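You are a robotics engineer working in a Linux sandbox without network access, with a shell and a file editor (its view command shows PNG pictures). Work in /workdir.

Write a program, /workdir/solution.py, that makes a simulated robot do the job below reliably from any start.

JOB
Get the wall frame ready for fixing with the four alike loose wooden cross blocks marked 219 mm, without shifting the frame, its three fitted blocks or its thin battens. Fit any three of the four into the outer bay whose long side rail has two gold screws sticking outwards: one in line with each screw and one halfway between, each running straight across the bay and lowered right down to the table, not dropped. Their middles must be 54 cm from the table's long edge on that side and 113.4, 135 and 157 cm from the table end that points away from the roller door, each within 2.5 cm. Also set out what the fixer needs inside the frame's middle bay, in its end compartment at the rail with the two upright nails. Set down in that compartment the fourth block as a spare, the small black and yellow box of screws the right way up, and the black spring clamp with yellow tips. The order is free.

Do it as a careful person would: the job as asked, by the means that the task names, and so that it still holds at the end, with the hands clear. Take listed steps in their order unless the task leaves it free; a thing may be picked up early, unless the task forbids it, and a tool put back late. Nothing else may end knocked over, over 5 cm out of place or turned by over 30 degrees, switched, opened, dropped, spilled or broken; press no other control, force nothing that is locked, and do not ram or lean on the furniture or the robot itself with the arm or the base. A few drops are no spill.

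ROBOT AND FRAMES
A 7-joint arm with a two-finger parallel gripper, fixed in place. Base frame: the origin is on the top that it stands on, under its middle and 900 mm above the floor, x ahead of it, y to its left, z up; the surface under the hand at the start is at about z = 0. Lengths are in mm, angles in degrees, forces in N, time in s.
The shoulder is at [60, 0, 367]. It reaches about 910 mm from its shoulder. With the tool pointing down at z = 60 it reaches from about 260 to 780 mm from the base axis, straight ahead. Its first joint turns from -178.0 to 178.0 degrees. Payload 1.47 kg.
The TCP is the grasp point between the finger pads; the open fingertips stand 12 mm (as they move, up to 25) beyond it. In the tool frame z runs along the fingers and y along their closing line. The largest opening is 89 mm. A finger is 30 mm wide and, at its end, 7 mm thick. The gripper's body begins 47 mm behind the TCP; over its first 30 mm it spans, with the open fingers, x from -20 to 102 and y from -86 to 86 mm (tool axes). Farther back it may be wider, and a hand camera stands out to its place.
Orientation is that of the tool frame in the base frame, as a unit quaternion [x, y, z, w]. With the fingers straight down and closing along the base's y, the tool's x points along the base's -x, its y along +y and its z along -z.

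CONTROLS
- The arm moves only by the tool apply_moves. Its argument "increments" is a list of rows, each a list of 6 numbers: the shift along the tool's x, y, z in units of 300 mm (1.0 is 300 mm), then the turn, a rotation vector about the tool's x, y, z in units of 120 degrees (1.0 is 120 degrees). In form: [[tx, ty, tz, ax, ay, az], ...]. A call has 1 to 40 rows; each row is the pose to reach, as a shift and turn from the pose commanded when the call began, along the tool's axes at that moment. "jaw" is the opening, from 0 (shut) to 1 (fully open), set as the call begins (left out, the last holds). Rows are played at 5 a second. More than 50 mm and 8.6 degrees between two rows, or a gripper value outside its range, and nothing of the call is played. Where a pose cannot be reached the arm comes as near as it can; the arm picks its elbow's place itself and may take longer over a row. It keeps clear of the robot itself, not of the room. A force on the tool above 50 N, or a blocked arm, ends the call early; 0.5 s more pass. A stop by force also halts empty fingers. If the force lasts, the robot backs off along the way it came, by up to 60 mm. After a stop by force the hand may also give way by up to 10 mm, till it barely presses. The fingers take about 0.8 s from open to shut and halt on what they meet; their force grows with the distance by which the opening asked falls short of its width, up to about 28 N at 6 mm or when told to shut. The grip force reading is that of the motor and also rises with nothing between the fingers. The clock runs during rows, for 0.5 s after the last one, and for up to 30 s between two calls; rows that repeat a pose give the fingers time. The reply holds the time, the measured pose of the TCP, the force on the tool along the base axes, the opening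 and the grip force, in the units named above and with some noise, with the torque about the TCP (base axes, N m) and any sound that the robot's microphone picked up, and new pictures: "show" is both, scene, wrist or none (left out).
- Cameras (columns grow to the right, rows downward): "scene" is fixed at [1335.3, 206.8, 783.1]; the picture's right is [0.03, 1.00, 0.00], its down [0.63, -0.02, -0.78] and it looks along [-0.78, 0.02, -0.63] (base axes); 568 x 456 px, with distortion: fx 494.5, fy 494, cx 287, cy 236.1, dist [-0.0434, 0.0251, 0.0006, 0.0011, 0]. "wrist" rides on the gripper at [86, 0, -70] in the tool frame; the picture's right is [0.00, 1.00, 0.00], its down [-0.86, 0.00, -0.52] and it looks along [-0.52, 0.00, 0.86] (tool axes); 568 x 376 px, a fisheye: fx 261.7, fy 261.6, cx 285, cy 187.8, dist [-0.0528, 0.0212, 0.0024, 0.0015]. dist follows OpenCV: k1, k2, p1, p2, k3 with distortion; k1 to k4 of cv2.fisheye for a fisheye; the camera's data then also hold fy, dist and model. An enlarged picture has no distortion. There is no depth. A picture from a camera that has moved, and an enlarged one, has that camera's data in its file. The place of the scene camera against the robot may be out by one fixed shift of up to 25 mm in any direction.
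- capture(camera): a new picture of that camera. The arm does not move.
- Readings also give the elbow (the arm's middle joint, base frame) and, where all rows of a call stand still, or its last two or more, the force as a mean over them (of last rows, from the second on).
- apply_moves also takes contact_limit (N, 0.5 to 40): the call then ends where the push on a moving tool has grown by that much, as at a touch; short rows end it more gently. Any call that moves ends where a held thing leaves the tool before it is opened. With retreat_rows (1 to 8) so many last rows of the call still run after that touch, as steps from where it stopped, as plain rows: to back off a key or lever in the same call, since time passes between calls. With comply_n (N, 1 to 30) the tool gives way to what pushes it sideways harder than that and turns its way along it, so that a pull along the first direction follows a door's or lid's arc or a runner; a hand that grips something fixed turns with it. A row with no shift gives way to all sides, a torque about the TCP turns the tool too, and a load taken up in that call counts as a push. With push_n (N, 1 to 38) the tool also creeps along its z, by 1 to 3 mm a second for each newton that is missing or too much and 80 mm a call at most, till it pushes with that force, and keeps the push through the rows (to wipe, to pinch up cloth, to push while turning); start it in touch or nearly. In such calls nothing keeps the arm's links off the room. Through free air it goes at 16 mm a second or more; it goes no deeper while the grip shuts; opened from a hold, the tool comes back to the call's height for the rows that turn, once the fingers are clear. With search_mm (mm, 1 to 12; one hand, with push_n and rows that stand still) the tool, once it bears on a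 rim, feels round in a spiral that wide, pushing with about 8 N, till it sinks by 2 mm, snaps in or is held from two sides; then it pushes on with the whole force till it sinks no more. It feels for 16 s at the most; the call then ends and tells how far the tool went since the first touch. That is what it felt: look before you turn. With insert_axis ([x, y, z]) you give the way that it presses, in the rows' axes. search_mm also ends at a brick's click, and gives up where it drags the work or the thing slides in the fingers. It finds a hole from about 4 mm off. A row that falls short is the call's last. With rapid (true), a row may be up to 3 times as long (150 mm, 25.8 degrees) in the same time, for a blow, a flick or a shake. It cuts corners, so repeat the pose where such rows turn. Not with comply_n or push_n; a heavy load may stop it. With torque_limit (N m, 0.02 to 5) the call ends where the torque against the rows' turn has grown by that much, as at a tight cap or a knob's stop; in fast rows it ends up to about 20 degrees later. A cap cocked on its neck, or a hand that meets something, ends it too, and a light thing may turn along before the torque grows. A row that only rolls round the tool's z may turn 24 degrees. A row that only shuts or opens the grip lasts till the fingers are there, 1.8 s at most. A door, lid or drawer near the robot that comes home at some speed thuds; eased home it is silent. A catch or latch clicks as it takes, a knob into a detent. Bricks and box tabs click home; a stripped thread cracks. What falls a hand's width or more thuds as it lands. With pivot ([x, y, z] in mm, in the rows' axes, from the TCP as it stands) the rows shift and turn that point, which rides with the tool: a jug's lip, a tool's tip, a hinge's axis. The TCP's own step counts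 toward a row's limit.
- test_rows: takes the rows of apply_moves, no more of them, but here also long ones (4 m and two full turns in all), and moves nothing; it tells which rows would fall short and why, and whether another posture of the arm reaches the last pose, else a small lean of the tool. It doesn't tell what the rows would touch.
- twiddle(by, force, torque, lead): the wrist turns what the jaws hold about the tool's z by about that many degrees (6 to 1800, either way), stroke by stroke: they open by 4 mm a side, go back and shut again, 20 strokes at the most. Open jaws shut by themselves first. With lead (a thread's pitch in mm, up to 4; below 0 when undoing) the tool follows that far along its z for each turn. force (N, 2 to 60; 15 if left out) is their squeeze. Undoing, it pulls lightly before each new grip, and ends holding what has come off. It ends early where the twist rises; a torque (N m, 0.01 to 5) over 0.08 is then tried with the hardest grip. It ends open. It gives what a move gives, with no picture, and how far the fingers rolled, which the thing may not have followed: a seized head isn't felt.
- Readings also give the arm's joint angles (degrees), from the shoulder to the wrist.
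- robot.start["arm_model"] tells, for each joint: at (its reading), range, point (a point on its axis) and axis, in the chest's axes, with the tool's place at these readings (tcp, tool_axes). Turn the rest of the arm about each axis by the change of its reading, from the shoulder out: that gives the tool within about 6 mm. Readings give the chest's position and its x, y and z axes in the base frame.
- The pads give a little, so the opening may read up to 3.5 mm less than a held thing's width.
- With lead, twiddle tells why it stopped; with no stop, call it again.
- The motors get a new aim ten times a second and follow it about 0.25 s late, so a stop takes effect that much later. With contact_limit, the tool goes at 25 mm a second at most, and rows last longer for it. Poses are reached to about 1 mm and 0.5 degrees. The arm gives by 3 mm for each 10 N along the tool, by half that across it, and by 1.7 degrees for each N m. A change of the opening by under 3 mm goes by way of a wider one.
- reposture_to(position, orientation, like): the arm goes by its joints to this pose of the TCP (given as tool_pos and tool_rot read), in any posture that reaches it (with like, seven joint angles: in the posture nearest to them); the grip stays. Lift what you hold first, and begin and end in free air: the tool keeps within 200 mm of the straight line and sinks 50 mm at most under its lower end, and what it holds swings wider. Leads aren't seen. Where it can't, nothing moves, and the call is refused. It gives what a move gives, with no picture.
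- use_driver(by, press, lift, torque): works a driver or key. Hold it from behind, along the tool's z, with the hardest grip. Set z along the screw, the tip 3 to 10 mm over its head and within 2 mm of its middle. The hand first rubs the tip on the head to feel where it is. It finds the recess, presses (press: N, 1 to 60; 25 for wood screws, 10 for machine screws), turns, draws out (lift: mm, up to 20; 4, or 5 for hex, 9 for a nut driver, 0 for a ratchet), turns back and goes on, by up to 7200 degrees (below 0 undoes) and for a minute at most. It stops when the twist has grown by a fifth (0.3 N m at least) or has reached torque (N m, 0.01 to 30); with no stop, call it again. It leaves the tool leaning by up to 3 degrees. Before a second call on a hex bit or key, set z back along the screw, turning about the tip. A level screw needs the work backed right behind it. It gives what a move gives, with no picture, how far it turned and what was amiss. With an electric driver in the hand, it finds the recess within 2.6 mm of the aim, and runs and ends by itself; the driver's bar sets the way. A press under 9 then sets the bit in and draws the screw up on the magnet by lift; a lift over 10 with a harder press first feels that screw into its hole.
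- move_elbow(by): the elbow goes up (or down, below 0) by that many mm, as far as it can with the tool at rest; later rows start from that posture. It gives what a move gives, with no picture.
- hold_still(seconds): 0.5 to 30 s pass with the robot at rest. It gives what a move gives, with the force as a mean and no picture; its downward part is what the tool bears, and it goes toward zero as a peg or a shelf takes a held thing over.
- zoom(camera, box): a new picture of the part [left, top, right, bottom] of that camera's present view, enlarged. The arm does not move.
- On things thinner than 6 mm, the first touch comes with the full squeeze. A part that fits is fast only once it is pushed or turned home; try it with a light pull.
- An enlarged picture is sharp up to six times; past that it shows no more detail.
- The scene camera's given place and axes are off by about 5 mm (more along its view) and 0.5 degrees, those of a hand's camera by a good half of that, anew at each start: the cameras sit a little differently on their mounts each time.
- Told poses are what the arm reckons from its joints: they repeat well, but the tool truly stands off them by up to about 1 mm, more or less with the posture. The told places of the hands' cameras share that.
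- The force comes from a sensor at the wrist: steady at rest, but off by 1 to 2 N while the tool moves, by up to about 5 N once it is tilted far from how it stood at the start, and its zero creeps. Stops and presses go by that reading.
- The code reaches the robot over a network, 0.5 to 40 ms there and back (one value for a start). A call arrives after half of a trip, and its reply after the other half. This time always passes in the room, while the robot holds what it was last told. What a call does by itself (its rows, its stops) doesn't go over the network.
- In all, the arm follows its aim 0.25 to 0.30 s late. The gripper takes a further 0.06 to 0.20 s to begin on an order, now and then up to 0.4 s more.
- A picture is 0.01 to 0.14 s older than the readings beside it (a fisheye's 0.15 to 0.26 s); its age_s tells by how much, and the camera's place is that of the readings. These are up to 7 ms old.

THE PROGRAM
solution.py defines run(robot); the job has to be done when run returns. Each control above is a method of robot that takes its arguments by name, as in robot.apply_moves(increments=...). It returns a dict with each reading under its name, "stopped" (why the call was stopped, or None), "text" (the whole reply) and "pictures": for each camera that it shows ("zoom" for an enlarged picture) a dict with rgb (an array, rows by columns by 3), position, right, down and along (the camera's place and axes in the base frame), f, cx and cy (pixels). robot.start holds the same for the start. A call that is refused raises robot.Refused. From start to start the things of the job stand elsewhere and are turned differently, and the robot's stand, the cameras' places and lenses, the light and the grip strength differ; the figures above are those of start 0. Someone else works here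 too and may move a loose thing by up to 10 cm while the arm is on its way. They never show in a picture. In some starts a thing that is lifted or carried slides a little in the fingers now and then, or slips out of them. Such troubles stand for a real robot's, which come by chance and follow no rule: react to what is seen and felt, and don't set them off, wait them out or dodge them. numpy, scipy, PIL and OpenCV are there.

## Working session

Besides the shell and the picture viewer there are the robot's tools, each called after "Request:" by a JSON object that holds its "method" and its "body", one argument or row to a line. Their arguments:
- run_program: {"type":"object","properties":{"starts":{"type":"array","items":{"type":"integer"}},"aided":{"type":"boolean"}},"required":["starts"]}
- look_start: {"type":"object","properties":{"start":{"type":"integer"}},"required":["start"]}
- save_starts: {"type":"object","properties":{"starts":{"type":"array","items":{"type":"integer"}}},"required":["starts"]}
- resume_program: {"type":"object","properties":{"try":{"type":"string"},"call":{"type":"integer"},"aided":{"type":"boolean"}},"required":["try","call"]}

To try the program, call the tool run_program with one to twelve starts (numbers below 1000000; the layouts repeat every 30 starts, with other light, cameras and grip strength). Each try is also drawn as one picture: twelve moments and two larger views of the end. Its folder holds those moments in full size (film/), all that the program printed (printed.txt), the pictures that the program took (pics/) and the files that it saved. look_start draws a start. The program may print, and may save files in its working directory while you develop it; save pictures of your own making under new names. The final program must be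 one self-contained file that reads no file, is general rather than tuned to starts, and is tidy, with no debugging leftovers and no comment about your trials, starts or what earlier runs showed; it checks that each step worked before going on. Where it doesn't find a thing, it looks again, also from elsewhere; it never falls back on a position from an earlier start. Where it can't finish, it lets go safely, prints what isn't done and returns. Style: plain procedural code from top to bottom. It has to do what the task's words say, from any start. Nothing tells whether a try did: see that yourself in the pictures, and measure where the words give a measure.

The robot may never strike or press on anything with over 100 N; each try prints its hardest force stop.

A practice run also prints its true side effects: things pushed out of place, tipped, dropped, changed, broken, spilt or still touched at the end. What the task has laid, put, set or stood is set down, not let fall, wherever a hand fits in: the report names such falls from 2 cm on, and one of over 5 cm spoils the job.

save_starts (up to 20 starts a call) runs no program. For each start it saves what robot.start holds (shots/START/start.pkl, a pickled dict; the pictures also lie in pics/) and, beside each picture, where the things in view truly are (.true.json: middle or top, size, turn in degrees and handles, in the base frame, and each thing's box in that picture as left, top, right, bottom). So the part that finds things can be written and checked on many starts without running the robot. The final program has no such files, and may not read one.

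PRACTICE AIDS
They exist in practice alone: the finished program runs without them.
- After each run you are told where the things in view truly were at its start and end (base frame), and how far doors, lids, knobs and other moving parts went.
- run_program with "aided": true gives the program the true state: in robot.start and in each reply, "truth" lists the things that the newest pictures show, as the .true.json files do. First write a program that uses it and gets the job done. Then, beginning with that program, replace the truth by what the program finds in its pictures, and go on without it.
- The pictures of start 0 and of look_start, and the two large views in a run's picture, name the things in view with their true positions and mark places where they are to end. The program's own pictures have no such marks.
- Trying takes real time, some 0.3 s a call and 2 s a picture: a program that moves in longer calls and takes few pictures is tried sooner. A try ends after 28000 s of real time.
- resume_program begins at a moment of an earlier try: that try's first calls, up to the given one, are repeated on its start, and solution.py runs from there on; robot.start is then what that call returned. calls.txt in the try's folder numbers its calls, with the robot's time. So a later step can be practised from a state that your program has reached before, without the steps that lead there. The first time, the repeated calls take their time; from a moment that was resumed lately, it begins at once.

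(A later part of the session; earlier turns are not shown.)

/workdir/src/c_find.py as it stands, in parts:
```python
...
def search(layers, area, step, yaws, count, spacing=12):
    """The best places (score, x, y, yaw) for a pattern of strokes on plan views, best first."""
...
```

Request:
{"method": "run_program", "body": {
  "starts": [7,8,9,10,11,12,13,14,15,16],
  "aided": true
}}

```text
start 7: the program ran to its end; ended at 419 s after 255 calls; force stops 0; side effects: none; picture: runs/011_start7/film.png
truly, at the start (base frame, mm): 219 mm wooden cross block middle [757.0, 79.0, 22.0], turned 0.0 degrees; far pencil-marked block position top [426.0, 670.0, 0.0], turned 0.0 degrees; 219 mm wooden cross block middle [605.0, -55.0, 22.0], turned 0.0 degrees; middle pencil-marked block position top [426.0, 450.0, 0.0], turned 0.0 degrees; 219 mm wooden cross block middle [697.0, -91.0, 22.0], turned 0.0 degrees; near pencil-marked block position top [426.0, 230.0, 0.0], turned 0.0 degrees; 219 mm wooden cross block middle [633.0, -240.0, 22.0], turned -25.0 degrees; middle frame bay top [665.0, 360.0, 0.0], turned 0.0 degrees; box of short wood screws middle [420.0, -260.0, 26.0], turned 0.0 degrees; spring clamp middle [380.0, -45.0, 12.0], turned -152.0 degrees; right case latch middle [135.0, 326.0, 79.0], turned to 0.0 degrees (shut 0.0, open 80.0); tool case lid middle [37.0, 448.0, 111.0], turned to -0.0 degrees (shut 0.0, open 115.0); near started screw middle [282.0, 230.0, 26.0], slid to 4.0 (shut 0.0, open 47.0); tool case middle [36.0, 440.0, 36.0], turned -9.0 degrees; tool case handle middle [20.0, 336.0, 23.0], turned to -0.0 degrees (shut 0.0, open 95.0); far started screw middle [282.0, 670.0, 26.0], slid to 4.0 (shut 0.0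, open 47.0)
truly, at the end (base frame, mm): 219 mm wooden cross block middle [426.0, 667.0, 22.0], turned 0.0 degrees; far pencil-marked block position top [426.0, 670.0, 0.0], turned 0.0 degrees; 219 mm wooden cross block middle [426.0, 447.0, 22.0], turned 0.0 degrees; middle pencil-marked block position top [426.0, 450.0, 0.0], turned 0.0 degrees; 219 mm wooden cross block middle [427.0, 233.0, 22.0], turned 0.0 degrees; near pencil-marked block position top [426.0, 230.0, 0.0], turned 0.0 degrees; 219 mm wooden cross block middle [601.0, 338.0, 22.0], turned 90.0 degrees; middle frame bay top [665.0, 360.0, 0.0], turned 0.0 degrees; box of short wood screws middle [680.0, 419.0, 26.0], turned -1.0 degrees; spring clamp middle [713.0, 282.0, 12.0], turned -89.0 degrees; far started screw middle [282.0, 670.0, 26.0], slid to 4.0 (shut 0.0, open 47.0); right case latch middle [135.0, 326.0, 79.0], turned to 0.0 degrees (shut 0.0, open 80.0); 217 mm wooden cross block middle [665.0, 552.0, 22.0], turned 0.0 degrees; tool case lid middle [37.0, 448.0, 111.0], turned to -0.0 degrees (shut 0.0, open 115.0); thin wooden batten middle [426.0, 783.0, 6.0], turned 11.0 degrees; misplaced screw middle [410.0, 185.0, 64.0], turned 90.0 degrees
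truly, parts that move: right case latch turns from 0 (shut) to 80 (open) degrees: 0 at the start, 0 to 0 on the way, 0 at the end; tool case lid turns from 0 (shut) to 115 (open) degrees: -0 at the start, -0 to -0 on the way, -0 at the end; near started screw slides from 0 (shut) to 47 (open) mm: 4 at the start, 4 to 4 on the way, 4 at the end; tool case handle turns from 0 (shut) to 95 (open) degrees: -0 at the start, -0 to -0 on the way, -0 at the end; far started screw slides from 0 (shut) to 47 (open) mm: 4 at the start, 4 to 4 on the way, 4 at the end; left proud nail slides from 0 (shut) to 22 (open) mm: 0 at the start, 0 to 0 on the way, 0 at the end; right proud nail slides from 0 (shut) to 22 (open) mm: 0 at the start, 0 to 0 on the way, 0 at the end; clamp pad slides from 0 (shut) to 60 (open) mm: 0 at the start, 0 to 0 on the way, 0 at the end
The job is done.

start 8: the program ran to its end; ended at 409 s after 249 calls; force stops 0; side effects: none; picture: runs/011_start8/film.png
truly, at the start (base frame, mm): 219 mm wooden cross block middle [618.0, 78.0, 22.0], turned 0.0 degrees; far pencil-marked block position top [426.0, 670.0, 0.0], turned 0.0 degrees; 219 mm wooden cross block middle [594.0, 8.0, 22.0], turned 0.0 degrees; middle pencil-marked block position top [426.0, 450.0, 0.0], turned 0.0 degrees; 219 mm wooden cross block middle [709.0, -81.0, 22.0], turned 0.0 degrees; near pencil-marked block position top [426.0, 230.0, 0.0], turned 0.0 degrees; 219 mm wooden cross block middle [631.0, -202.0, 22.0], turned -9.0 degrees; middle frame bay top [665.0, 360.0, 0.0], turned 0.0 degrees; box of short wood screws middle [434.0, -243.0, 26.0], turned -170.0 degrees; spring clamp middle [378.0, -49.0, 12.0], turned 90.0 degrees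; left proud nail middle [546.0, 170.0, 105.0], slid to 0.0 (shut 0.0, open 22.0); misplaced screw middle [410.0, 185.0, 64.0], turned 90.0 degrees; near started screw middle [282.0, 230.0, 26.0], slid to 4.0 (shut 0.0, open 47.0); right case latch middle [135.0, 326.0, 79.0], turned to 0.0 degrees (shut 0.0, open 80.0); wood screw middle [254.0, 17.0, 7.0], turned 101.0 degrees; wood screw middle [216.0, 23.0, 7.0], turned -56.0 degrees
truly, at the end (base frame, mm): 219 mm wooden cross block middle [427.0, 668.0, 22.0], turned 0.0 degrees; far pencil-marked block position top [426.0, 670.0, 0.0], turned 0.0 degrees; 219 mm wooden cross block middle [427.0, 449.0, 22.0], turned 0.0 degrees; middle pencil-marked block position top [426.0, 450.0, 0.0], turned 0.0 degrees; 219 mm wooden cross block middle [427.0, 233.0, 22.0], turned 0.0 degrees; near pencil-marked block position top [426.0, 230.0, 0.0], turned 0.0 degrees; 219 mm wooden cross block middle [601.0, 340.0, 22.0], turned 90.0 degrees; middle frame bay top [665.0, 360.0, 0.0], turned 0.0 degrees; box of short wood screws middle [683.0, 420.0, 26.0], turned 180.0 degrees; spring clamp middle [712.0, 282.0, 12.0], turned -90.0 degrees; far started screw middle [282.0, 670.0, 26.0], slid to 4.0 (shut 0.0, open 47.0); right case latch middle [135.0, 326.0, 79.0], turned to 0.0 degrees (shut 0.0, open 80.0); 217 mm wooden cross block middle [665.0, 552.0, 22.0], turned 0.0 degrees; tool case lid middle [37.0, 448.0, 111.0], turned to -0.0 degrees (shut 0.0, open 115.0); thin wooden batten middle [426.0, 783.0, 6.0], turned 11.0 degrees; misplaced screw middle [410.0, 185.0, 64.0], turned 90.0 degrees
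truly, parts that move: left proud nail slides from 0 (shut) to 22 (open) mm: 0 at the start, 0 to 0 on the way, 0 at the end; near started screw slides from 0 (shut) to 47 (open) mm: 4 at the start, 4 to 4 on the way, 4 at the end; right case latch turns from 0 (shut) to 80 (open) degrees: 0 at the start, 0 to 0 on the way, 0 at the end; right proud nail slides from 0 (shut) to 22 (open) mm: 0 at the start, 0 to 0 on the way, -0 at the end; tool case lid turns from 0 (shut) to 115 (open) degrees: -0 at the start, -0 to -0 on the way, -0 at the end; far started screw slides from 0 (shut) to 47 (open) mm: 4 at the start, 4 to 4 on the way, 4 at the end; left case latch turns from 0 (shut) to 80 (open) degrees: 0 at the start, 0 to 0 on the way, 0 at the end; clamp pad slides from 0 (shut) to 60 (open) mm: 0 at the start, 0 to 0 on the way, 0 at the end
The job is done.

start 9: the program ran to its end; ended at 406 s after 248 calls; force stops 0; side effects: none; picture: runs/011_start9/film.png
truly, at the start (base frame, mm): 219 mm wooden cross block middle [745.0, 96.0, 22.0], turned 0.0 degrees; far pencil-marked block position top [426.0, 670.0, 0.0], turned 0.0 degrees; 219 mm wooden cross block middle [545.0, 9.0, 22.0], turned 0.0 degrees; middle pencil-marked block position top [426.0, 450.0, 0.0], turned 0.0 degrees; 219 mm wooden cross block middle [708.0, -81.0, 22.0], turned 0.0 degrees; near pencil-marked block position top [426.0, 230.0, 0.0], turned 0.0 degrees; 219 mm wooden cross block middle [664.0, -229.0, 22.0], turned 142.0 degrees; middle frame bay top [665.0, 360.0, 0.0], turned 0.0 degrees; box of short wood screws middle [418.0, -278.0, 26.0], turned 30.0 degrees; spring clamp middle [365.0, -10.0, 12.0], turned -69.0 degrees; misplaced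 screw middle [410.0, 185.0, 64.0], turned 90.0 degrees; near started screw middle [282.0, 230.0, 26.0], slid to 4.0 (shut 0.0, open 47.0); right case latch middle [135.0, 326.0, 79.0], turned to 0.0 degrees (shut 0.0, open 80.0); right proud nail middle [784.0, 170.0, 105.0], slid to 0.0 (shut 0.0, open 22.0); wood screw middle [254.0, 17.0, 7.0], turned 101.0 degrees; wood screw middle [216.0, 23.0, 7.0], turned -56.0 degrees
truly, at the end (base frame, mm): 219 mm wooden cross block middle [427.0, 667.0, 22.0], turned 0.0 degrees; far pencil-marked block position top [426.0, 670.0, 0.0], turned 0.0 degrees; 219 mm wooden cross block middle [427.0, 448.0, 22.0], turned -180.0 degrees; middle pencil-marked block position top [426.0, 450.0, 0.0], turned 0.0 degrees; 219 mm wooden cross block middle [427.0, 232.0, 22.0], turned 0.0 degrees; near pencil-marked block position top [426.0, 230.0, 0.0], turned 0.0 degrees; 219 mm wooden cross block middle [601.0, 340.0, 22.0], turned 90.0 degrees; middle frame bay top [665.0, 360.0, 0.0], turned 0.0 degrees; box of short wood screws middle [681.0, 419.0, 26.0], turned 0.0 degrees; spring clamp middle [713.0, 280.0, 12.0], turned -89.0 degrees; right case latch middle [135.0, 326.0, 79.0], turned to 0.0 degrees (shut 0.0, open 80.0); 217 mm wooden cross block middle [665.0, 552.0, 22.0], turned 0.0 degrees; thin wooden batten middle [426.0, 783.0, 6.0], turned 11.0 degrees; tool case lid middle [37.0, 448.0, 111.0], turned to -0.0 degrees (shut 0.0, open 115.0); near started screw middle [282.0, 230.0, 26.0], slid to 4.0 (shut 0.0, open 47.0); misplaced screw middle [410.0, 184.0, 64.0], turned 90.0 degrees
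truly, parts that move: near started screw slides from 0 (shut) to 47 (open) mm: 4 at the start, 4 to 4 on the way, 4 at the end; right case latch turns from 0 (shut) to 80 (open) degrees: 0 at the start, 0 to 0 on the way, 0 at the end; right proud nail slides from 0 (shut) to 22 (open) mm: 0 at the start, 0 to 0 on the way, -0 at the end; left proud nail slides from 0 (shut) to 22 (open) mm: 0 at the start, 0 to 0 on the way, 0 at the end; far started screw slides from 0 (shut) to 47 (open) mm: 4 at the start, 4 to 4 on the way, 4 at the end; tool case lid turns from 0 (shut) to 115 (open) degrees: -0 at the start, -0 to -0 on the way, -0 at the end; left case latch turns from 0 (shut) to 80 (open) degrees: 0 at the start, 0 to 0 on the way, 0 at the end; clamp pad slides from 0 (shut) to 60 (open) mm: 0 at the start, 0 to 0 on the way, 0 at the end
The job is done.

start 10: the program ran to its end; ended at 424 s after 250 calls; force stops 0; side effects: none; picture: runs/011_start10/film.png
truly, at the start (base frame, mm): 219 mm wooden cross block middle [686.0, 144.0, 22.0], turned 0.0 degrees; far pencil-marked block position top [426.0, 720.0, 0.0], turned 0.0 degrees; 219 mm wooden cross block middle [621.0, -49.0, 22.0], turned 0.0 degrees; middle pencil-marked block position top [426.0, 500.0, 0.0], turned 0.0 degrees; 219 mm wooden cross block middle [630.0, -93.0, 22.0], turned 0.0 degrees; near pencil-marked block position top [426.0, 280.0, 0.0], turned 0.0 degrees; 219 mm wooden cross block middle [656.0, -136.0, 22.0], turned 175.0 degrees; middle frame bay top [665.0, 410.0, 0.0], turned 0.0 degrees; box of short wood screws middle [412.0, -211.0, 26.0], turned 103.0 degrees; spring clamp middle [384.0, 2.0, 12.0], turned -107.0 degrees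; glue bottle cap middle [220.0, -470.0, 164.0], turned -80.0 degrees; sanding block middle [215.0, -270.0, 15.0], turned 85.0 degrees; wood screw middle [254.0, 18.0, 7.0], turned -70.0 degrees
truly, at the end (base frame, mm): 219 mm wooden cross block middle [426.0, 718.0, 22.0], turned 0.0 degrees; far pencil-marked block position top [426.0, 720.0, 0.0], turned 0.0 degrees; 219 mm wooden cross block middle [426.0, 498.0, 22.0], turned 0.0 degrees; middle pencil-marked block position top [426.0, 500.0, 0.0], turned 0.0 degrees; 219 mm wooden cross block middle [427.0, 283.0, 22.0], turned 180.0 degrees; near pencil-marked block position top [426.0, 280.0, 0.0], turned 0.0 degrees; 219 mm wooden cross block middle [601.0, 369.0, 22.0], turned 90.0 degrees; middle frame bay top [665.0, 410.0, 0.0], turned 0.0 degrees; box of short wood screws middle [683.0, 470.0, 26.0], turned -165.0 degrees; spring clamp middle [714.0, 329.0, 12.0], turned -90.0 degrees; far started screw middle [282.0, 720.0, 26.0], slid to 4.0 (shut 0.0, open 47.0); misplaced screw middle [410.0, 234.0, 64.0], turned 90.0 degrees; near started screw middle [282.0, 280.0, 26.0], slid to 4.0 (shut 0.0, open 47.0); tool case lid middle [37.0, 498.0, 111.0], turned to -0.0 degrees (shut 0.0, open 115.0); 217 mm wooden cross block middle [665.0, 602.0, 22.0], turned 0.0 degrees; thin wooden batten middle [426.0, 833.0, 6.0], turned 11.0 degrees
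truly, parts that move: left proud nail slides from 0 (shut) to 22 (open) mm: 0 at the start, 0 to 0 on the way, -0 at the end; right proud nail slides from 0 (shut) to 22 (open) mm: 0 at the start, 0 to 0 on the way, 0 at the end; right case latch turns from 0 (shut) to 80 (open) degrees: 0 at the start, 0 to 0 on the way, 0 at the end; tool case lid turns from 0 (shut) to 115 (open) degrees: -0 at the start, -0 to -0 on the way, -0 at the end; far started screw slides from 0 (shut) to 47 (open) mm: 4 at the start, 4 to 4 on the way, 4 at the end; left case latch turns from 0 (shut) to 80 (open) degrees: 0 at the start, 0 to 0 on the way, 0 at the end; near started screw slides from 0 (shut) to 47 (open) mm: 4 at the start, 4 to 4 on the way, 4 at the end; clamp pad slides from 0 (shut) to 60 (open) mm: 0 at the start, 0 to 0 on the way, 0 at the end
The job is done.

start 11: the program ran to its end; ended at 411 s after 248 calls; force stops 0; side effects: none; picture: runs/011_start11/film.png
truly, at the start (base frame, mm): 219 mm wooden cross block middle [760.0, 84.0, 22.0], turned 0.0 degrees; far pencil-marked block position top [426.0, 670.0, 0.0], turned 0.0 degrees; 219 mm wooden cross block middle [586.0, -69.0, 22.0], turned 0.0 degrees; middle pencil-marked block position top [426.0, 450.0, 0.0], turned 0.0 degrees; 219 mm wooden cross block middle [534.0, -167.0, 22.0], turned 0.0 degrees; near pencil-marked block position top [426.0, 230.0, 0.0], turned 0.0 degrees; 219 mm wooden cross block middle [657.0, -234.0, 22.0], turned 3.0 degrees; middle frame bay top [665.0, 360.0, 0.0], turned 0.0 degrees; box of short wood screws middle [420.0, -260.0, 26.0], turned 0.0 degrees; spring clamp middle [374.0, -35.0, 12.0], turned 9.0 degrees; left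 proud nail middle [546.0, 170.0, 105.0], slid to 0.0 (shut 0.0, open 22.0); wood screw middle [254.0, -32.0, 7.0], turned -70.0 degrees; wood screw middle [254.0, 17.0, 7.0], turned 101.0 degrees; misplaced screw middle [410.0, 185.0, 64.0], turned 90.0 degrees; wood screw middle [218.0, -32.0, 7.0], turned -56.0 degrees; wood screw middle [218.0, -11.0, 7.0], turned 135.0 degrees
truly, at the end (base frame, mm): 219 mm wooden cross block middle [426.0, 667.0, 22.0], turned 0.0 degrees; far pencil-marked block position top [426.0, 670.0, 0.0], turned 0.0 degrees; 219 mm wooden cross block middle [427.0, 448.0, 22.0], turned 0.0 degrees; middle pencil-marked block position top [426.0, 450.0, 0.0], turned 0.0 degrees; 219 mm wooden cross block middle [426.0, 233.0, 22.0], turned 0.0 degrees; near pencil-marked block position top [426.0, 230.0, 0.0], turned 0.0 degrees; 219 mm wooden cross block middle [601.0, 340.0, 22.0], turned 90.0 degrees; middle frame bay top [665.0, 360.0, 0.0], turned 0.0 degrees; box of short wood screws middle [681.0, 418.0, 26.0], turned -1.0 degrees; spring clamp middle [669.0, 278.0, 12.0], turned 90.0 degrees; far started screw middle [282.0, 670.0, 26.0], slid to 4.0 (shut 0.0, open 47.0); right case latch middle [135.0, 326.0, 79.0], turned to 0.0 degrees (shut 0.0, open 80.0); 217 mm wooden cross block middle [665.0, 552.0, 22.0], turned 0.0 degrees; tool case lid middle [37.0, 448.0, 111.0], turned to -0.0 degrees (shut 0.0, open 115.0); thin wooden batten middle [426.0, 783.0, 6.0], turned 11.0 degrees; misplaced screw middle [410.0, 184.0, 64.0], turned 90.0 degrees
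truly, parts that move: left proud nail slides from 0 (shut) to 22 (open) mm: 0 at the start, 0 to 0 on the way, -0 at the end; right proud nail slides from 0 (shut) to 22 (open) mm: 0 at the start, 0 to 0 on the way, 0 at the end; right case latch turns from 0 (shut) to 80 (open) degrees: 0 at the start, 0 to 0 on the way, 0 at the end; far started screw slides from 0 (shut) to 47 (open) mm: 4 at the start, 4 to 4 on the way, 4 at the end; tool case lid turns from 0 (shut) to 115 (open) degrees: -0 at the start, -0 to -0 on the way, -0 at the end; left case latch turns from 0 (shut) to 80 (open) degrees: 0 at the start, 0 to 0 on the way, 0 at the end; near started screw slides from 0 (shut) to 47 (open) mm: 4 at the start, 4 to 4 on the way, 4 at the end; clamp pad slides from 0 (shut) to 60 (open) mm: 0 at the start, 0 to 0 on the way, 0 at the end
The job is done.

start 12: the program ran to its end; ended at 417 s after 250 calls; force stops 0; side effects: none; picture: runs/011_start12/film.png
truly, at the start (base frame, mm): 219 mm wooden cross block middle [753.0, 54.0, 22.0], turned 0.0 degrees; far pencil-marked block position top [426.0, 670.0, 0.0], turned 0.0 degrees; 219 mm wooden cross block middle [643.0, 7.0, 22.0], turned 0.0 degrees; middle pencil-marked block position top [426.0, 450.0, 0.0], turned 0.0 degrees; 219 mm wooden cross block middle [625.0, -91.0, 22.0], turned 0.0 degrees; near pencil-marked block position top [426.0, 230.0, 0.0], turned 0.0 degrees; 219 mm wooden cross block middle [678.0, -205.0, 22.0], turned 169.0 degrees; middle frame bay top [665.0, 360.0, 0.0], turned 0.0 degrees; box of short wood screws middle [420.0, -260.0, 26.0], turned 0.0 degrees; spring clamp middle [405.0, -32.0, 12.0], turned 56.0 degrees; misplaced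 screw middle [410.0, 185.0, 64.0], turned 90.0 degrees; near started screw middle [282.0, 230.0, 26.0], slid to 4.0 (shut 0.0, open 47.0); right case latch middle [135.0, 326.0, 79.0], turned to 0.0 degrees (shut 0.0, open 80.0); tool case lid middle [37.0, 448.0, 111.0], turned to -0.0 degrees (shut 0.0, open 115.0)
truly, at the end (base frame, mm): 219 mm wooden cross block middle [426.0, 669.0, 22.0], turned 0.0 degrees; far pencil-marked block position top [426.0, 670.0, 0.0], turned 0.0 degrees; 219 mm wooden cross block middle [427.0, 449.0, 22.0], turned -180.0 degrees; middle pencil-marked block position top [426.0, 450.0, 0.0], turned 0.0 degrees; 219 mm wooden cross block middle [427.0, 234.0, 22.0], turned 0.0 degrees; near pencil-marked block position top [426.0, 230.0, 0.0], turned 0.0 degrees; 219 mm wooden cross block middle [601.0, 340.0, 22.0], turned 90.0 degrees; middle frame bay top [665.0, 360.0, 0.0], turned 0.0 degrees; box of short wood screws middle [681.0, 419.0, 26.0], turned 0.0 degrees; spring clamp middle [713.0, 284.0, 12.0], turned -90.0 degrees; far started screw middle [282.0, 670.0, 26.0], slid to 4.0 (shut 0.0, open 47.0); right case latch middle [135.0, 326.0, 79.0], turned to 0.0 degrees (shut 0.0, open 80.0); 217 mm wooden cross block middle [665.0, 552.0, 22.0], turned 0.0 degrees; tool case lid middle [37.0, 448.0, 111.0], turned to -0.0 degrees (shut 0.0, open 115.0); thin wooden batten middle [426.0, 783.0, 6.0], turned 11.0 degrees; misplaced screw middle [410.0, 184.0, 64.0], turned 90.0 degrees
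truly, parts that move: near started screw slides from 0 (shut) to 47 (open) mm: 4 at the start, 4 to 4 on the way, 4 at the end; right case latch turns from 0 (shut) to 80 (open) degrees: 0 at the start, 0 to 0 on the way, 0 at the end; tool case lid turns from 0 (shut) to 115 (open) degrees: -0 at the start, -0 to -0 on the way, -0 at the end; left proud nail slides from 0 (shut) to 22 (open) mm: 0 at the start, 0 to 0 on the way, 0 at the end; right proud nail slides from 0 (shut) to 22 (open) mm: 0 at the start, 0 to 0 on the way, 0 at the end; tool case handle turns from 0 (shut) to 95 (open) degrees: -0 at the start, -0 to -0 on the way, -0 at the end; left case latch turns from 0 (shut) to 80 (open) degrees: 0 at the start, 0 to 0 on the way, 0 at the end; far started screw slides from 0 (shut) to 47 (open) mm: 4 at the start, 4 to 4 on the way, 4 at the end
The job is done.

start 13: the program ran to its end; ended at 410 s after 248 calls; force stops 0; side effects: none; picture: runs/011_start13/film.png
truly, at the start (base frame, mm): 219 mm wooden cross block middle [609.0, 54.0, 22.0], turned 0.0 degrees; far pencil-marked block position top [426.0, 670.0, 0.0], turned 0.0 degrees; 219 mm wooden cross block middle [565.0, -36.0, 22.0], turned 0.0 degrees; middle pencil-marked block position top [426.0, 450.0, 0.0], turned 0.0 degrees; 219 mm wooden cross block middle [445.0, -155.0, 22.0], turned 0.0 degrees; near pencil-marked block position top [426.0, 230.0, 0.0], turned 0.0 degrees; 219 mm wooden cross block middle [589.0, -243.0, 22.0], turned -155.0 degrees; middle frame bay top [665.0, 360.0, 0.0], turned 0.0 degrees; box of short wood screws middle [401.0, -266.0, 26.0], turned -34.0 degrees; spring clamp middle [378.0, -49.0, 12.0], turned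 90.0 degrees; right case latch middle [135.0, 326.0, 79.0], turned to 0.0 degrees (shut 0.0, open 80.0); tool case lid middle [37.0, 448.0, 111.0], turned to -0.0 degrees (shut 0.0, open 115.0); near started screw middle [282.0, 230.0, 26.0], slid to 4.0 (shut 0.0, open 47.0); tool case middle [36.0, 440.0, 36.0], turned -9.0 degrees; tool case handle middle [20.0, 336.0, 23.0], turned to -0.0 degrees (shut 0.0, open 95.0); far started screw middle [282.0, 670.0, 26.0], slid to 4.0 (shut 0.0, open 47.0)
truly, at the end (base frame, mm): 219 mm wooden cross block middle [426.0, 669.0, 22.0], turned 0.0 degrees; far pencil-marked block position top [426.0, 670.0, 0.0], turned 0.0 degrees; 219 mm wooden cross block middle [427.0, 450.0, 22.0], turned 0.0 degrees; middle pencil-marked block position top [426.0, 450.0, 0.0], turned 0.0 degrees; 219 mm wooden cross block middle [427.0, 236.0, 22.0], turned -180.0 degrees; near pencil-marked block position top [426.0, 230.0, 0.0], turned 0.0 degrees; 219 mm wooden cross block middle [600.0, 341.0, 22.0], turned 90.0 degrees; middle frame bay top [665.0, 360.0, 0.0], turned 0.0 degrees; box of short wood screws middle [680.0, 420.0, 26.0], turned 0.0 degrees; spring clamp middle [712.0, 283.0, 12.0], turned -91.0 degrees; far started screw middle [282.0, 670.0, 26.0], slid to 4.0 (shut 0.0, open 47.0); right case latch middle [135.0, 326.0, 79.0], turned to 0.0 degrees (shut 0.0, open 80.0); 217 mm wooden cross block middle [665.0, 552.0, 22.0], turned 0.0 degrees; tool case lid middle [37.0, 448.0, 111.0], turned to -0.0 degrees (shut 0.0, open 115.0); thin wooden batten middle [426.0, 783.0, 6.0], turned 11.0 degrees; near started screw middle [282.0, 230.0, 26.0], slid to 4.0 (shut 0.0, open 47.0)
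truly, parts that move: right case latch turns from 0 (shut) to 80 (open) degrees: 0 at the start, 0 to 0 on the way, 0 at the end; tool case lid turns from 0 (shut) to 115 (open) degrees: -0 at the start, -0 to -0 on the way, -0 at the end; near started screw slides from 0 (shut) to 47 (open) mm: 4 at the start, 4 to 4 on the way, 4 at the end; tool case handle turns from 0 (shut) to 95 (open) degrees: -0 at the start, -0 to -0 on the way, -0 at the end; far started screw slides from 0 (shut) to 47 (open) mm: 4 at the start, 4 to 4 on the way, 4 at the end; left proud nail slides from 0 (shut) to 22 (open) mm: 0 at the start, 0 to 0 on the way, 0 at the end; right proud nail slides from 0 (shut) to 22 (open) mm: 0 at the start, 0 to 0 on the way, -0 at the end; clamp pad slides from 0 (shut) to 60 (open) mm: 0 at the start, 0 to 0 on the way, 0 at the end
The job is done.

start 14: the program ran to its end; ended at 406 s after 250 calls; force stops 0; side effects: none; picture: runs/011_start14/film.png
truly, at the start (base frame, mm): 219 mm wooden cross block middle [701.0, 42.0, 22.0], turned 0.0 degrees; far pencil-marked block position top [426.0, 670.0, 0.0], turned 0.0 degrees; 219 mm wooden cross block middle [561.0, -86.0, 22.0], turned 0.0 degrees; middle pencil-marked block position top [426.0, 450.0, 0.0], turned 0.0 degrees; 219 mm wooden cross block middle [646.0, -156.0, 22.0], turned 0.0 degrees; near pencil-marked block position top [426.0, 230.0, 0.0], turned 0.0 degrees; 219 mm wooden cross block middle [636.0, -213.0, 22.0], turned -9.0 degrees; middle frame bay top [665.0, 360.0, 0.0], turned 0.0 degrees; box of short wood screws middle [411.0, -244.0, 26.0], turned 162.0 degrees; spring clamp middle [387.0, -56.0, 12.0], turned -69.0 degrees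; right case latch middle [135.0, 326.0, 79.0], turned to 0.0 degrees (shut 0.0, open 80.0); near started screw middle [282.0, 230.0, 26.0], slid to 4.0 (shut 0.0, open 47.0); tool case lid middle [37.0, 448.0, 111.0], turned to -0.0 degrees (shut 0.0, open 115.0); tool case middle [36.0, 440.0, 36.0], turned -9.0 degrees; tool case handle middle [20.0, 336.0, 23.0], turned to -0.0 degrees (shut 0.0, open 95.0)
truly, at the end (base frame, mm): 219 mm wooden cross block middle [427.0, 667.0, 22.0], turned 0.0 degrees; far pencil-marked block position top [426.0, 670.0, 0.0], turned 0.0 degrees; 219 mm wooden cross block middle [426.0, 447.0, 22.0], turned 0.0 degrees; middle pencil-marked block position top [426.0, 450.0, 0.0], turned 0.0 degrees; 219 mm wooden cross block middle [426.0, 231.0, 22.0], turned 0.0 degrees; near pencil-marked block position top [426.0, 230.0, 0.0], turned 0.0 degrees; 219 mm wooden cross block middle [601.0, 339.0, 22.0], turned 90.0 degrees; middle frame bay top [665.0, 360.0, 0.0], turned 0.0 degrees; box of short wood screws middle [682.0, 418.0, 26.0], turned 179.0 degrees; spring clamp middle [712.0, 281.0, 12.0], turned -89.0 degrees; far started screw middle [282.0, 670.0, 26.0], slid to 4.0 (shut 0.0, open 47.0); 217 mm wooden cross block middle [665.0, 552.0, 22.0], turned 0.0 degrees; tool case lid middle [37.0, 448.0, 111.0], turned to -0.0 degrees (shut 0.0, open 115.0); thin wooden batten middle [426.0, 783.0, 6.0], turned 11.0 degrees; misplaced screw middle [410.0, 184.0, 64.0], turned 90.0 degrees; near started screw middle [282.0, 230.0, 26.0], slid to 4.0 (shut 0.0, open 47.0)
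truly, parts that move: right case latch turns from 0 (shut) to 80 (open) degrees: 0 at the start, 0 to 0 on the way, 0 at the end; near started screw slides from 0 (shut) to 47 (open) mm: 4 at the start, 4 to 4 on the way, 4 at the end; tool case lid turns from 0 (shut) to 115 (open) degrees: -0 at the start, -0 to -0 on the way, -0 at the end; tool case handle turns from 0 (shut) to 95 (open) degrees: -0 at the start, -0 to -0 on the way, -0 at the end; left proud nail slides from 0 (shut) to 22 (open) mm: 0 at the start, 0 to 0 on the way, 0 at the end; right proud nail slides from 0 (shut) to 22 (open) mm: 0 at the start, 0 to 0 on the way, 0 at the end; far started screw slides from 0 (shut) to 47 (open) mm: 4 at the start, 4 to 4 on the way, 4 at the end; clamp pad slides from 0 (shut) to 60 (open) mm: 0 at the start, 0 to 0 on the way, 0 at the end
The job is done.

start 15: the program ran to its end; ended at 390 s after 239 calls; force stops 0; side effects: none; picture: runs/011_start15/film.png
truly, at the start (base frame, mm): 219 mm wooden cross block middle [722.0, 12.0, 22.0], turned 0.0 degrees; far pencil-marked block position top [426.0, 620.0, 0.0], turned 0.0 degrees; 219 mm wooden cross block middle [616.0, -118.0, 22.0], turned 0.0 degrees; middle pencil-marked block position top [426.0, 400.0, 0.0], turned 0.0 degrees; 219 mm wooden cross block middle [664.0, -186.0, 22.0], turned 0.0 degrees; near pencil-marked block position top [426.0, 180.0, 0.0], turned 0.0 degrees; 219 mm wooden cross block middle [612.0, -261.0, 22.0], turned -9.0 degrees; middle frame bay top [665.0, 310.0, 0.0], turned 0.0 degrees; box of short wood screws middle [420.0, -310.0, 26.0], turned 0.0 degrees; spring clamp middle [399.0, -152.0, 12.0], turned -115.0 degrees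; misplaced screw middle [410.0, 135.0, 64.0], turned 90.0 degrees; near started screw middle [282.0, 180.0, 26.0], slid to 4.0 (shut 0.0, open 47.0); right case latch middle [135.0, 276.0, 79.0], turned to 0.0 degrees (shut 0.0, open 80.0); tool case lid middle [37.0, 398.0, 111.0], turned to -0.0 degrees (shut 0.0, open 115.0); wood screw middle [254.0, -33.0, 7.0], turned 101.0 degrees; wood screw middle [216.0, -27.0, 7.0], turned -56.0 degrees
truly, at the end (base frame, mm): 219 mm wooden cross block middle [425.0, 618.0, 22.0], turned 0.0 degrees; far pencil-marked block position top [426.0, 620.0, 0.0], turned 0.0 degrees; 219 mm wooden cross block middle [426.0, 397.0, 22.0], turned 0.0 degrees; middle pencil-marked block position top [426.0, 400.0, 0.0], turned 0.0 degrees; 219 mm wooden cross block middle [427.0, 183.0, 22.0], turned 0.0 degrees; near pencil-marked block position top [426.0, 180.0, 0.0], turned 0.0 degrees; 219 mm wooden cross block middle [600.0, 291.0, 22.0], turned 90.0 degrees; middle frame bay top [665.0, 310.0, 0.0], turned 0.0 degrees; box of short wood screws middle [680.0, 369.0, 26.0], turned 0.0 degrees; spring clamp middle [711.0, 232.0, 12.0], turned -89.0 degrees; thin wooden batten middle [426.0, 733.0, 6.0], turned 11.0 degrees; thin wooden batten middle [426.0, 757.0, 6.0], turned 12.0 degrees; 217 mm wooden cross block middle [665.0, 502.0, 22.0], turned 0.0 degrees; right case latch middle [135.0, 276.0, 79.0], turned to 0.0 degrees (shut 0.0, open 80.0); tool case lid middle [37.0, 398.0, 111.0], turned to -0.0 degrees (shut 0.0, open 115.0); thin wooden batten middle [665.0, 591.0, 6.0], turned -10.0 degrees
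truly, parts that move: near started screw slides from 0 (shut) to 47 (open) mm: 4 at the start, 4 to 4 on the way, 4 at the end; right case latch turns from 0 (shut) to 80 (open) degrees: 0 at the start, 0 to 0 on the way, 0 at the end; tool case lid turns from 0 (shut) to 115 (open) degrees: -0 at the start, -0 to -0 on the way, -0 at the end; left proud nail slides from 0 (shut) to 22 (open) mm: 0 at the start, 0 to 0 on the way, -0 at the end; right proud nail slides from 0 (shut) to 22 (open) mm: 0 at the start, 0 to 0 on the way, 0 at the end; tool case handle turns from 0 (shut) to 95 (open) degrees: -0 at the start, -0 to -0 on the way, -0 at the end; far started screw slides from 0 (shut) to 47 (open) mm: 4 at the start, 4 to 4 on the way, 4 at the end; clamp pad slides from 0 (shut) to 60 (open) mm: 0 at the start, 0 to 0 on the way, 0 at the end
The job is done.

start 16: the program ran to its end; ended at 412 s after 249 calls; force stops 0; side effects: none; picture: runs/011_start16/film.png
truly, at the start (base frame, mm): 219 mm wooden cross block middle [725.0, 140.0, 22.0], turned 0.0 degrees; far pencil-marked block position top [426.0, 720.0, 0.0], turned 0.0 degrees; 219 mm wooden cross block middle [588.0, 56.0, 22.0], turned 0.0 degrees; middle pencil-marked block position top [426.0, 500.0, 0.0], turned 0.0 degrees; 219 mm wooden cross block middle [694.0, -38.0, 22.0], turned 0.0 degrees; near pencil-marked block position top [426.0, 280.0, 0.0], turned 0.0 degrees; 219 mm wooden cross block middle [708.0, -168.0, 22.0], turned -153.0 degrees; middle frame bay top [665.0, 410.0, 0.0], turned 0.0 degrees; box of short wood screws middle [410.0, -197.0, 26.0], turned -121.0 degrees; spring clamp middle [391.0, 38.0, 12.0], turned -38.0 degrees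; wood screw middle [254.0, 18.0, 7.0], turned -70.0 degrees; left proud nail middle [546.0, 220.0, 105.0], slid to 0.0 (shut 0.0, open 22.0); sanding block middle [215.0, -270.0, 15.0], turned 85.0 degrees; wood screw middle [254.0, 67.0, 7.0], turned 101.0 degrees; wood screw middle [218.0, 18.0, 7.0], turned -56.0 degrees; wood screw middle [204.0, 9.0, 7.0], turned 114.0 degrees
truly, at the end (base frame, mm): 219 mm wooden cross block middle [426.0, 719.0, 22.0], turned 0.0 degrees; far pencil-marked block position top [426.0, 720.0, 0.0], turned 0.0 degrees; 219 mm wooden cross block middle [427.0, 499.0, 22.0], turned 0.0 degrees; middle pencil-marked block position top [426.0, 500.0, 0.0], turned 0.0 degrees; 219 mm wooden cross block middle [426.0, 283.0, 22.0], turned -180.0 degrees; near pencil-marked block position top [426.0, 280.0, 0.0], turned 0.0 degrees; 219 mm wooden cross block middle [602.0, 370.0, 22.0], turned 90.0 degrees; middle frame bay top [665.0, 410.0, 0.0], turned 0.0 degrees; box of short wood screws middle [684.0, 470.0, 26.0], turned -165.0 degrees; spring clamp middle [670.0, 328.0, 12.0], turned 90.0 degrees; far started screw middle [282.0, 720.0, 26.0], slid to 4.0 (shut 0.0, open 47.0); right case latch middle [135.0, 376.0, 79.0], turned to 0.0 degrees (shut 0.0, open 80.0); misplaced screw middle [410.0, 234.0, 64.0], turned 90.0 degrees; near started screw middle [282.0, 280.0, 26.0], slid to 4.0 (shut 0.0, open 47.0); tool case lid middle [37.0, 498.0, 111.0], turned to -0.0 degrees (shut 0.0, open 115.0); 217 mm wooden cross block middle [665.0, 602.0, 22.0], turned 0.0 degrees
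truly, parts that move: left proud nail slides from 0 (shut) to 22 (open) mm: 0 at the start, 0 to 0 on the way, 0 at the end; right proud nail slides from 0 (shut) to 22 (open) mm: 0 at the start, 0 to 0 on the way, 0 at the end; right case latch turns from 0 (shut) to 80 (open) degrees: 0 at the start, 0 to 0 on the way, 0 at the end; tool case lid turns from 0 (shut) to 115 (open) degrees: -0 at the start, -0 to -0 on the way, -0 at the end; far started screw slides from 0 (shut) to 47 (open) mm: 4 at the start, 4 to 4 on the way, 4 at the end; left case latch turns from 0 (shut) to 80 (open) degrees: 0 at the start, 0 to 0 on the way, 0 at the end; near started screw slides from 0 (shut) to 47 (open) mm: 4 at the start, 4 to 4 on the way, 4 at the end; clamp pad slides from 0 (shut) to 60 (open) mm: 0 at the start, 0 to 0 on the way, 0 at the end
The job is done.
```

```bash
cd /workdir && for s in 7 8 9 10 11 12 13 14 15 16; do echo "== $s"; grep -E "shot|found" runs/011_start$s/debug.txt | awk '/found/{n++; if(n>6)print; next} {print}' | python3 -c "
import sys,re
import numpy as np
rows=[l.rstrip() for l in sys.stdin]
sh=[l for l in rows if 'shot' in l]
for l in rows:
    if 'found' in l: print(l)
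for i in range(0,len(sh),3):
    g=sh[i:i+3]
    v=[re.search(r'in tool \[(.*?)\] tilt (\S+)',x) for x in g]
    if any(x is None for x in v): print('MISSING',g); continue
    p=np.array([[float(t) for t in x.group(1).split()] for x in v]); t=[float(x.group(2)) for x in v]
    if np.ptp(p,axis=0).max()>1.6 or max(t)>2: print(g)
"; done; sed -n 1,200p runs/011_start7/printed.txt | head
```

```text
== 7
  found clamp(427.5 -77.3 12.0|-101.0) q0.70
== 8
['  shot 219 in tool [ 18.5 -70.2  29.7] tilt 0 z [0.0, 44.0] 219 in tool [-2.7 -0.1 18.9] tilt 0 z [0.0, 44.0]', '  shot 219 in tool [-2.4 -0.4 19.1] tilt 0 z [134.0, 178.0]', '  shot 219 in tool [-2.7 -0.5 19.3] tilt 0 z [134.0, 179.0]']
== 9
['  shot 219 in tool [-1.1 -0.7 30.2] tilt 10 z [0.0, 47.0]', '  shot 219 in tool [-0.6 -0.2 29.5] tilt 10 z [135.0, 182.0]', '  shot 219 in tool [ 0.  -0.6 29.5] tilt 1 z [136.0, 180.0]']
== 10
['  shot 219 in tool [-1.9 -0.  16.9] tilt 18 z [0.0, 48.0]', '  shot 219 in tool [-1.7 -0.3 17.4] tilt 18 z [135.0, 184.0]', '  shot 219 in tool [-1.9  0.3 16.7] tilt 0 z [135.0, 180.0]']
['  shot 219 in tool [-75.5 -40.9  16.6] tilt 0 z [0.0, 44.0] 219 in tool [-45.8  -0.3  16.6] tilt 0 z [0.0, 44.0]', '  shot 219 in tool [-45.9  -0.3  17.1] tilt 0 z [136.0, 181.0]', '  shot 219 in tool [-45.6   0.5  16.4] tilt 0 z [135.0, 180.0]']
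== 11
== 12
== 13
== 14
== 15
== 16
['  shot 219 in tool [-1.8 -0.9 24.7] tilt 10 z [0.0, 47.0]', '  shot 219 in tool [-2.  -0.4 23.8] tilt 10 z [134.0, 181.0]', '  shot 219 in tool [-0.9 -1.2 24.3] tilt 0 z [134.0, 180.0]']
The job is done.
```

Request:
{"method": "run_program", "body": {
  "starts": [1037,2028,3019,4010,5001,6022,7013,8004,9025,10016,11007,12028],
  "aided": true
}}

```text
start 1037: the program ran to its end; ended at 391 s after 241 calls; force stops 0; side effects: none; picture: runs/012_start1037/film.png
truly, at the start (base frame, mm): 219 mm wooden cross block middle [654.0, 15.0, 22.0], turned 0.0 degrees; far pencil-marked block position top [426.0, 620.0, 0.0], turned 0.0 degrees; 219 mm wooden cross block middle [595.0, -130.0, 22.0], turned 0.0 degrees; middle pencil-marked block position top [426.0, 400.0, 0.0], turned 0.0 degrees; 219 mm wooden cross block middle [572.0, -174.0, 22.0], turned 0.0 degrees; near pencil-marked block position top [426.0, 180.0, 0.0], turned 0.0 degrees; 219 mm wooden cross block middle [655.0, -235.0, 22.0], turned 170.0 degrees; middle frame bay top [665.0, 310.0, 0.0], turned 0.0 degrees; box of short wood screws middle [430.0, -296.0, 26.0], turned 10.0 degrees; spring clamp middle [389.0, -74.0, 12.0], turned -173.0 degrees; misplaced screw middle [410.0, 135.0, 64.0], turned 90.0 degrees; near started screw middle [282.0, 180.0, 26.0], slid to 4.0 (shut 0.0, open 47.0); wood screw middle [254.0, -33.0, 7.0], turned 101.0 degrees; right case latch middle [135.0, 276.0, 79.0], turned to 0.0 degrees (shut 0.0, open 80.0); wood screw middle [216.0, -27.0, 7.0], turned -56.0 degrees
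truly, at the end (base frame, mm): 219 mm wooden cross block middle [426.0, 618.0, 22.0], turned 0.0 degrees; far pencil-marked block position top [426.0, 620.0, 0.0], turned 0.0 degrees; 219 mm wooden cross block middle [427.0, 398.0, 22.0], turned -180.0 degrees; middle pencil-marked block position top [426.0, 400.0, 0.0], turned 0.0 degrees; 219 mm wooden cross block middle [426.0, 183.0, 22.0], turned 0.0 degrees; near pencil-marked block position top [426.0, 180.0, 0.0], turned 0.0 degrees; 219 mm wooden cross block middle [601.0, 288.0, 22.0], turned 90.0 degrees; middle frame bay top [665.0, 310.0, 0.0], turned 0.0 degrees; box of short wood screws middle [681.0, 369.0, 26.0], turned 0.0 degrees; spring clamp middle [713.0, 231.0, 12.0], turned -89.0 degrees; thin wooden batten middle [426.0, 733.0, 6.0], turned 11.0 degrees; thin wooden batten middle [425.0, 757.0, 6.0], turned 12.0 degrees; 217 mm wooden cross block middle [665.0, 502.0, 22.0], turned 0.0 degrees; right case latch middle [135.0, 276.0, 79.0], turned to 0.0 degrees (shut 0.0, open 80.0); tool case lid middle [37.0, 398.0, 111.0], turned to -0.0 degrees (shut 0.0, open 115.0); thin wooden batten middle [665.0, 591.0, 6.0], turned -10.0 degrees
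truly, parts that move: near started screw slides from 0 (shut) to 47 (open) mm: 4 at the start, 4 to 4 on the way, 4 at the end; right case latch turns from 0 (shut) to 80 (open) degrees: 0 at the start, 0 to 0 on the way, 0 at the end; left proud nail slides from 0 (shut) to 22 (open) mm: 0 at the start, 0 to 0 on the way, 0 at the end; right proud nail slides from 0 (shut) to 22 (open) mm: 0 at the start, 0 to 0 on the way, 0 at the end; tool case lid turns from 0 (shut) to 115 (open) degrees: -0 at the start, -0 to -0 on the way, -0 at the end; tool case handle turns from 0 (shut) to 95 (open) degrees: -0 at the start, -0 to -0 on the way, -0 at the end; left case latch turns from 0 (shut) to 80 (open) degrees: 0 at the start, 0 to 0 on the way, 0 at the end; far started screw slides from 0 (shut) to 47 (open) mm: 4 at the start, 4 to 4 on the way, 4 at the end
The job is done.

start 2028: the program ran to its end; ended at 392 s after 242 calls; force stops 0; side effects: none; picture: runs/012_start2028/film.png
truly, at the start (base frame, mm): 219 mm wooden cross block middle [660.0, 0.0, 22.0], turned 0.0 degrees; far pencil-marked block position top [426.0, 620.0, 0.0], turned 0.0 degrees; 219 mm wooden cross block middle [556.0, -42.0, 22.0], turned 0.0 degrees; middle pencil-marked block position top [426.0, 400.0, 0.0], turned 0.0 degrees; 219 mm wooden cross block middle [594.0, -181.0, 22.0], turned 0.0 degrees; near pencil-marked block position top [426.0, 180.0, 0.0], turned 0.0 degrees; 219 mm wooden cross block middle [692.0, -251.0, 22.0], turned -14.0 degrees; middle frame bay top [665.0, 310.0, 0.0], turned 0.0 degrees; box of short wood screws middle [400.0, -306.0, 26.0], turned 106.0 degrees; spring clamp middle [385.0, -141.0, 12.0], turned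 -153.0 degrees; left proud nail middle [546.0, 120.0, 105.0], slid to 0.0 (shut 0.0, open 22.0); misplaced screw middle [410.0, 135.0, 64.0], turned 90.0 degrees; near started screw middle [282.0, 180.0, 26.0], slid to 4.0 (shut 0.0, open 47.0); right proud nail middle [784.0, 120.0, 105.0], slid to 0.0 (shut 0.0, open 22.0); right case latch middle [135.0, 276.0, 79.0], turned to 0.0 degrees (shut 0.0, open 80.0); 217 mm wooden cross block middle [665.0, 502.0, 22.0], turned 0.0 degrees
truly, at the end (base frame, mm): 219 mm wooden cross block middle [427.0, 617.0, 22.0], turned 0.0 degrees; far pencil-marked block position top [426.0, 620.0, 0.0], turned 0.0 degrees; 219 mm wooden cross block middle [427.0, 398.0, 22.0], turned 0.0 degrees; middle pencil-marked block position top [426.0, 400.0, 0.0], turned 0.0 degrees; 219 mm wooden cross block middle [426.0, 183.0, 22.0], turned 0.0 degrees; near pencil-marked block position top [426.0, 180.0, 0.0], turned 0.0 degrees; 219 mm wooden cross block middle [601.0, 287.0, 22.0], turned 90.0 degrees; middle frame bay top [665.0, 310.0, 0.0], turned 0.0 degrees; box of short wood screws middle [681.0, 369.0, 26.0], turned 180.0 degrees; spring clamp middle [713.0, 234.0, 12.0], turned -89.0 degrees; thin wooden batten middle [426.0, 733.0, 6.0], turned 11.0 degrees; thin wooden batten middle [426.0, 757.0, 6.0], turned 12.0 degrees; 217 mm wooden cross block middle [665.0, 502.0, 22.0], turned 0.0 degrees; right case latch middle [135.0, 276.0, 79.0], turned to 0.0 degrees (shut 0.0, open 80.0); tool case lid middle [37.0, 398.0, 111.0], turned to -0.0 degrees (shut 0.0, open 115.0); thin wooden batten middle [665.0, 591.0, 6.0], turned -10.0 degrees
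truly, parts that move: left proud nail slides from 0 (shut) to 22 (open) mm: 0 at the start, 0 to 0 on the way, -0 at the end; near started screw slides from 0 (shut) to 47 (open) mm: 4 at the start, 4 to 4 on the way, 4 at the end; right proud nail slides from 0 (shut) to 22 (open) mm: 0 at the start, 0 to 0 on the way, -0 at the end; right case latch turns from 0 (shut) to 80 (open) degrees: 0 at the start, 0 to 0 on the way, 0 at the end; tool case lid turns from 0 (shut) to 115 (open) degrees: -0 at the start, -0 to -0 on the way, -0 at the end; tool case handle turns from 0 (shut) to 95 (open) degrees: -0 at the start, -0 to -0 on the way, -0 at the end; far started screw slides from 0 (shut) to 47 (open) mm: 4 at the start, 4 to 4 on the way, 4 at the end; clamp pad slides from 0 (shut) to 60 (open) mm: 0 at the start, 0 to 0 on the way, 0 at the end
The job is done.

start 3019: the program ran to its end; ended at 416 s after 249 calls; force stops 0; side effects: none; picture: runs/012_start3019/film.png
truly, at the start (base frame, mm): 219 mm wooden cross block middle [726.0, 69.0, 22.0], turned 0.0 degrees; far pencil-marked block position top [426.0, 670.0, 0.0], turned 0.0 degrees; 219 mm wooden cross block middle [621.0, -21.0, 22.0], turned 0.0 degrees; middle pencil-marked block position top [426.0, 450.0, 0.0], turned 0.0 degrees; 219 mm wooden cross block middle [630.0, -81.0, 22.0], turned 0.0 degrees; near pencil-marked block position top [426.0, 230.0, 0.0], turned 0.0 degrees; 219 mm wooden cross block middle [661.0, -189.0, 22.0], turned -179.0 degrees; middle frame bay top [665.0, 360.0, 0.0], turned 0.0 degrees; box of short wood screws middle [428.0, -248.0, 26.0], turned -119.0 degrees; spring clamp middle [371.0, -43.0, 12.0], turned -137.0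 degrees; right case latch middle [135.0, 326.0, 79.0], turned to 0.0 degrees (shut 0.0, open 80.0); tool case lid middle [37.0, 448.0, 111.0], turned to -0.0 degrees (shut 0.0, open 115.0); near started screw middle [282.0, 230.0, 26.0], slid to 4.0 (shut 0.0, open 47.0); tool case handle middle [20.0, 336.0, 23.0], turned to -0.0 degrees (shut 0.0, open 95.0); tool case middle [36.0, 440.0, 36.0], turned -9.0 degrees; left case latch middle [-93.0, 362.0, 79.0], turned to 0.0 degrees (shut 0.0, open 80.0)
truly, at the end (base frame, mm): 219 mm wooden cross block middle [426.0, 665.0, 22.0], turned 0.0 degrees; far pencil-marked block position top [426.0, 670.0, 0.0], turned 0.0 degrees; 219 mm wooden cross block middle [427.0, 446.0, 22.0], turned 0.0 degrees; middle pencil-marked block position top [426.0, 450.0, 0.0], turned 0.0 degrees; 219 mm wooden cross block middle [427.0, 231.0, 22.0], turned 180.0 degrees; near pencil-marked block position top [426.0, 230.0, 0.0], turned 0.0 degrees; 219 mm wooden cross block middle [601.0, 337.0, 22.0], turned 90.0 degrees; middle frame bay top [665.0, 360.0, 0.0], turned 0.0 degrees; box of short wood screws middle [680.0, 419.0, 26.0], turned 0.0 degrees; spring clamp middle [713.0, 283.0, 12.0], turned -88.0 degrees; right case latch middle [135.0, 326.0, 79.0], turned to 0.0 degrees (shut 0.0, open 80.0); 217 mm wooden cross block middle [665.0, 552.0, 22.0], turned 0.0 degrees; tool case lid middle [37.0, 448.0, 111.0], turned to -0.0 degrees (shut 0.0, open 115.0); thin wooden batten middle [426.0, 783.0, 6.0], turned 11.0 degrees; misplaced screw middle [410.0, 184.0, 64.0], turned 90.0 degrees; near started screw middle [282.0, 230.0, 26.0], slid to 4.0 (shut 0.0, open 47.0)
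truly, parts that move: right case latch turns from 0 (shut) to 80 (open) degrees: 0 at the start, 0 to 0 on the way, 0 at the end; tool case lid turns from 0 (shut) to 115 (open) degrees: -0 at the start, -0 to -0 on the way, -0 at the end; near started screw slides from 0 (shut) to 47 (open) mm: 4 at the start, 4 to 4 on the way, 4 at the end; tool case handle turns from 0 (shut) to 95 (open) degrees: -0 at the start, -0 to -0 on the way, -0 at the end; left case latch turns from 0 (shut) to 80 (open) degrees: 0 at the start, 0 to 0 on the way, 0 at the end; left proud nail slides from 0 (shut) to 22 (open) mm: 0 at the start, 0 to 0 on the way, 0 at the end; right proud nail slides from 0 (shut) to 22 (open) mm: 0 at the start, 0 to 0 on the way, -0 at the end; far started screw slides from 0 (shut) to 47 (open) mm: 4 at the start, 4 to 4 on the way, 4 at the end
The job is done.

start 4010: the program ran to its end; ended at 408 s after 249 calls; force stops 0; side effects: none; picture: runs/012_start4010/film.png
truly, at the start (base frame, mm): 219 mm wooden cross block middle [636.0, 59.0, 22.0], turned 0.0 degrees; far pencil-marked block position top [426.0, 670.0, 0.0], turned 0.0 degrees; 219 mm wooden cross block middle [615.0, 3.0, 22.0], turned 0.0 degrees; middle pencil-marked block position top [426.0, 450.0, 0.0], turned 0.0 degrees; 219 mm wooden cross block middle [634.0, -110.0, 22.0], turned 0.0 degrees; near pencil-marked block position top [426.0, 230.0, 0.0], turned 0.0 degrees; 219 mm wooden cross block middle [621.0, -191.0, 22.0], turned -6.0 degrees; middle frame bay top [665.0, 360.0, 0.0], turned 0.0 degrees; box of short wood screws middle [420.0, -260.0, 26.0], turned 0.0 degrees; spring clamp middle [404.0, -88.0, 12.0], turned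 -111.0 degrees; left proud nail middle [546.0, 170.0, 105.0], slid to 0.0 (shut 0.0, open 22.0); wood screw middle [254.0, -32.0, 7.0], turned -70.0 degrees; wood screw middle [254.0, 17.0, 7.0], turned 101.0 degrees; misplaced screw middle [410.0, 185.0, 64.0], turned 90.0 degrees; wood screw middle [218.0, -32.0, 7.0], turned -56.0 degrees; wood screw middle [218.0, -11.0, 7.0], turned 135.0 degrees
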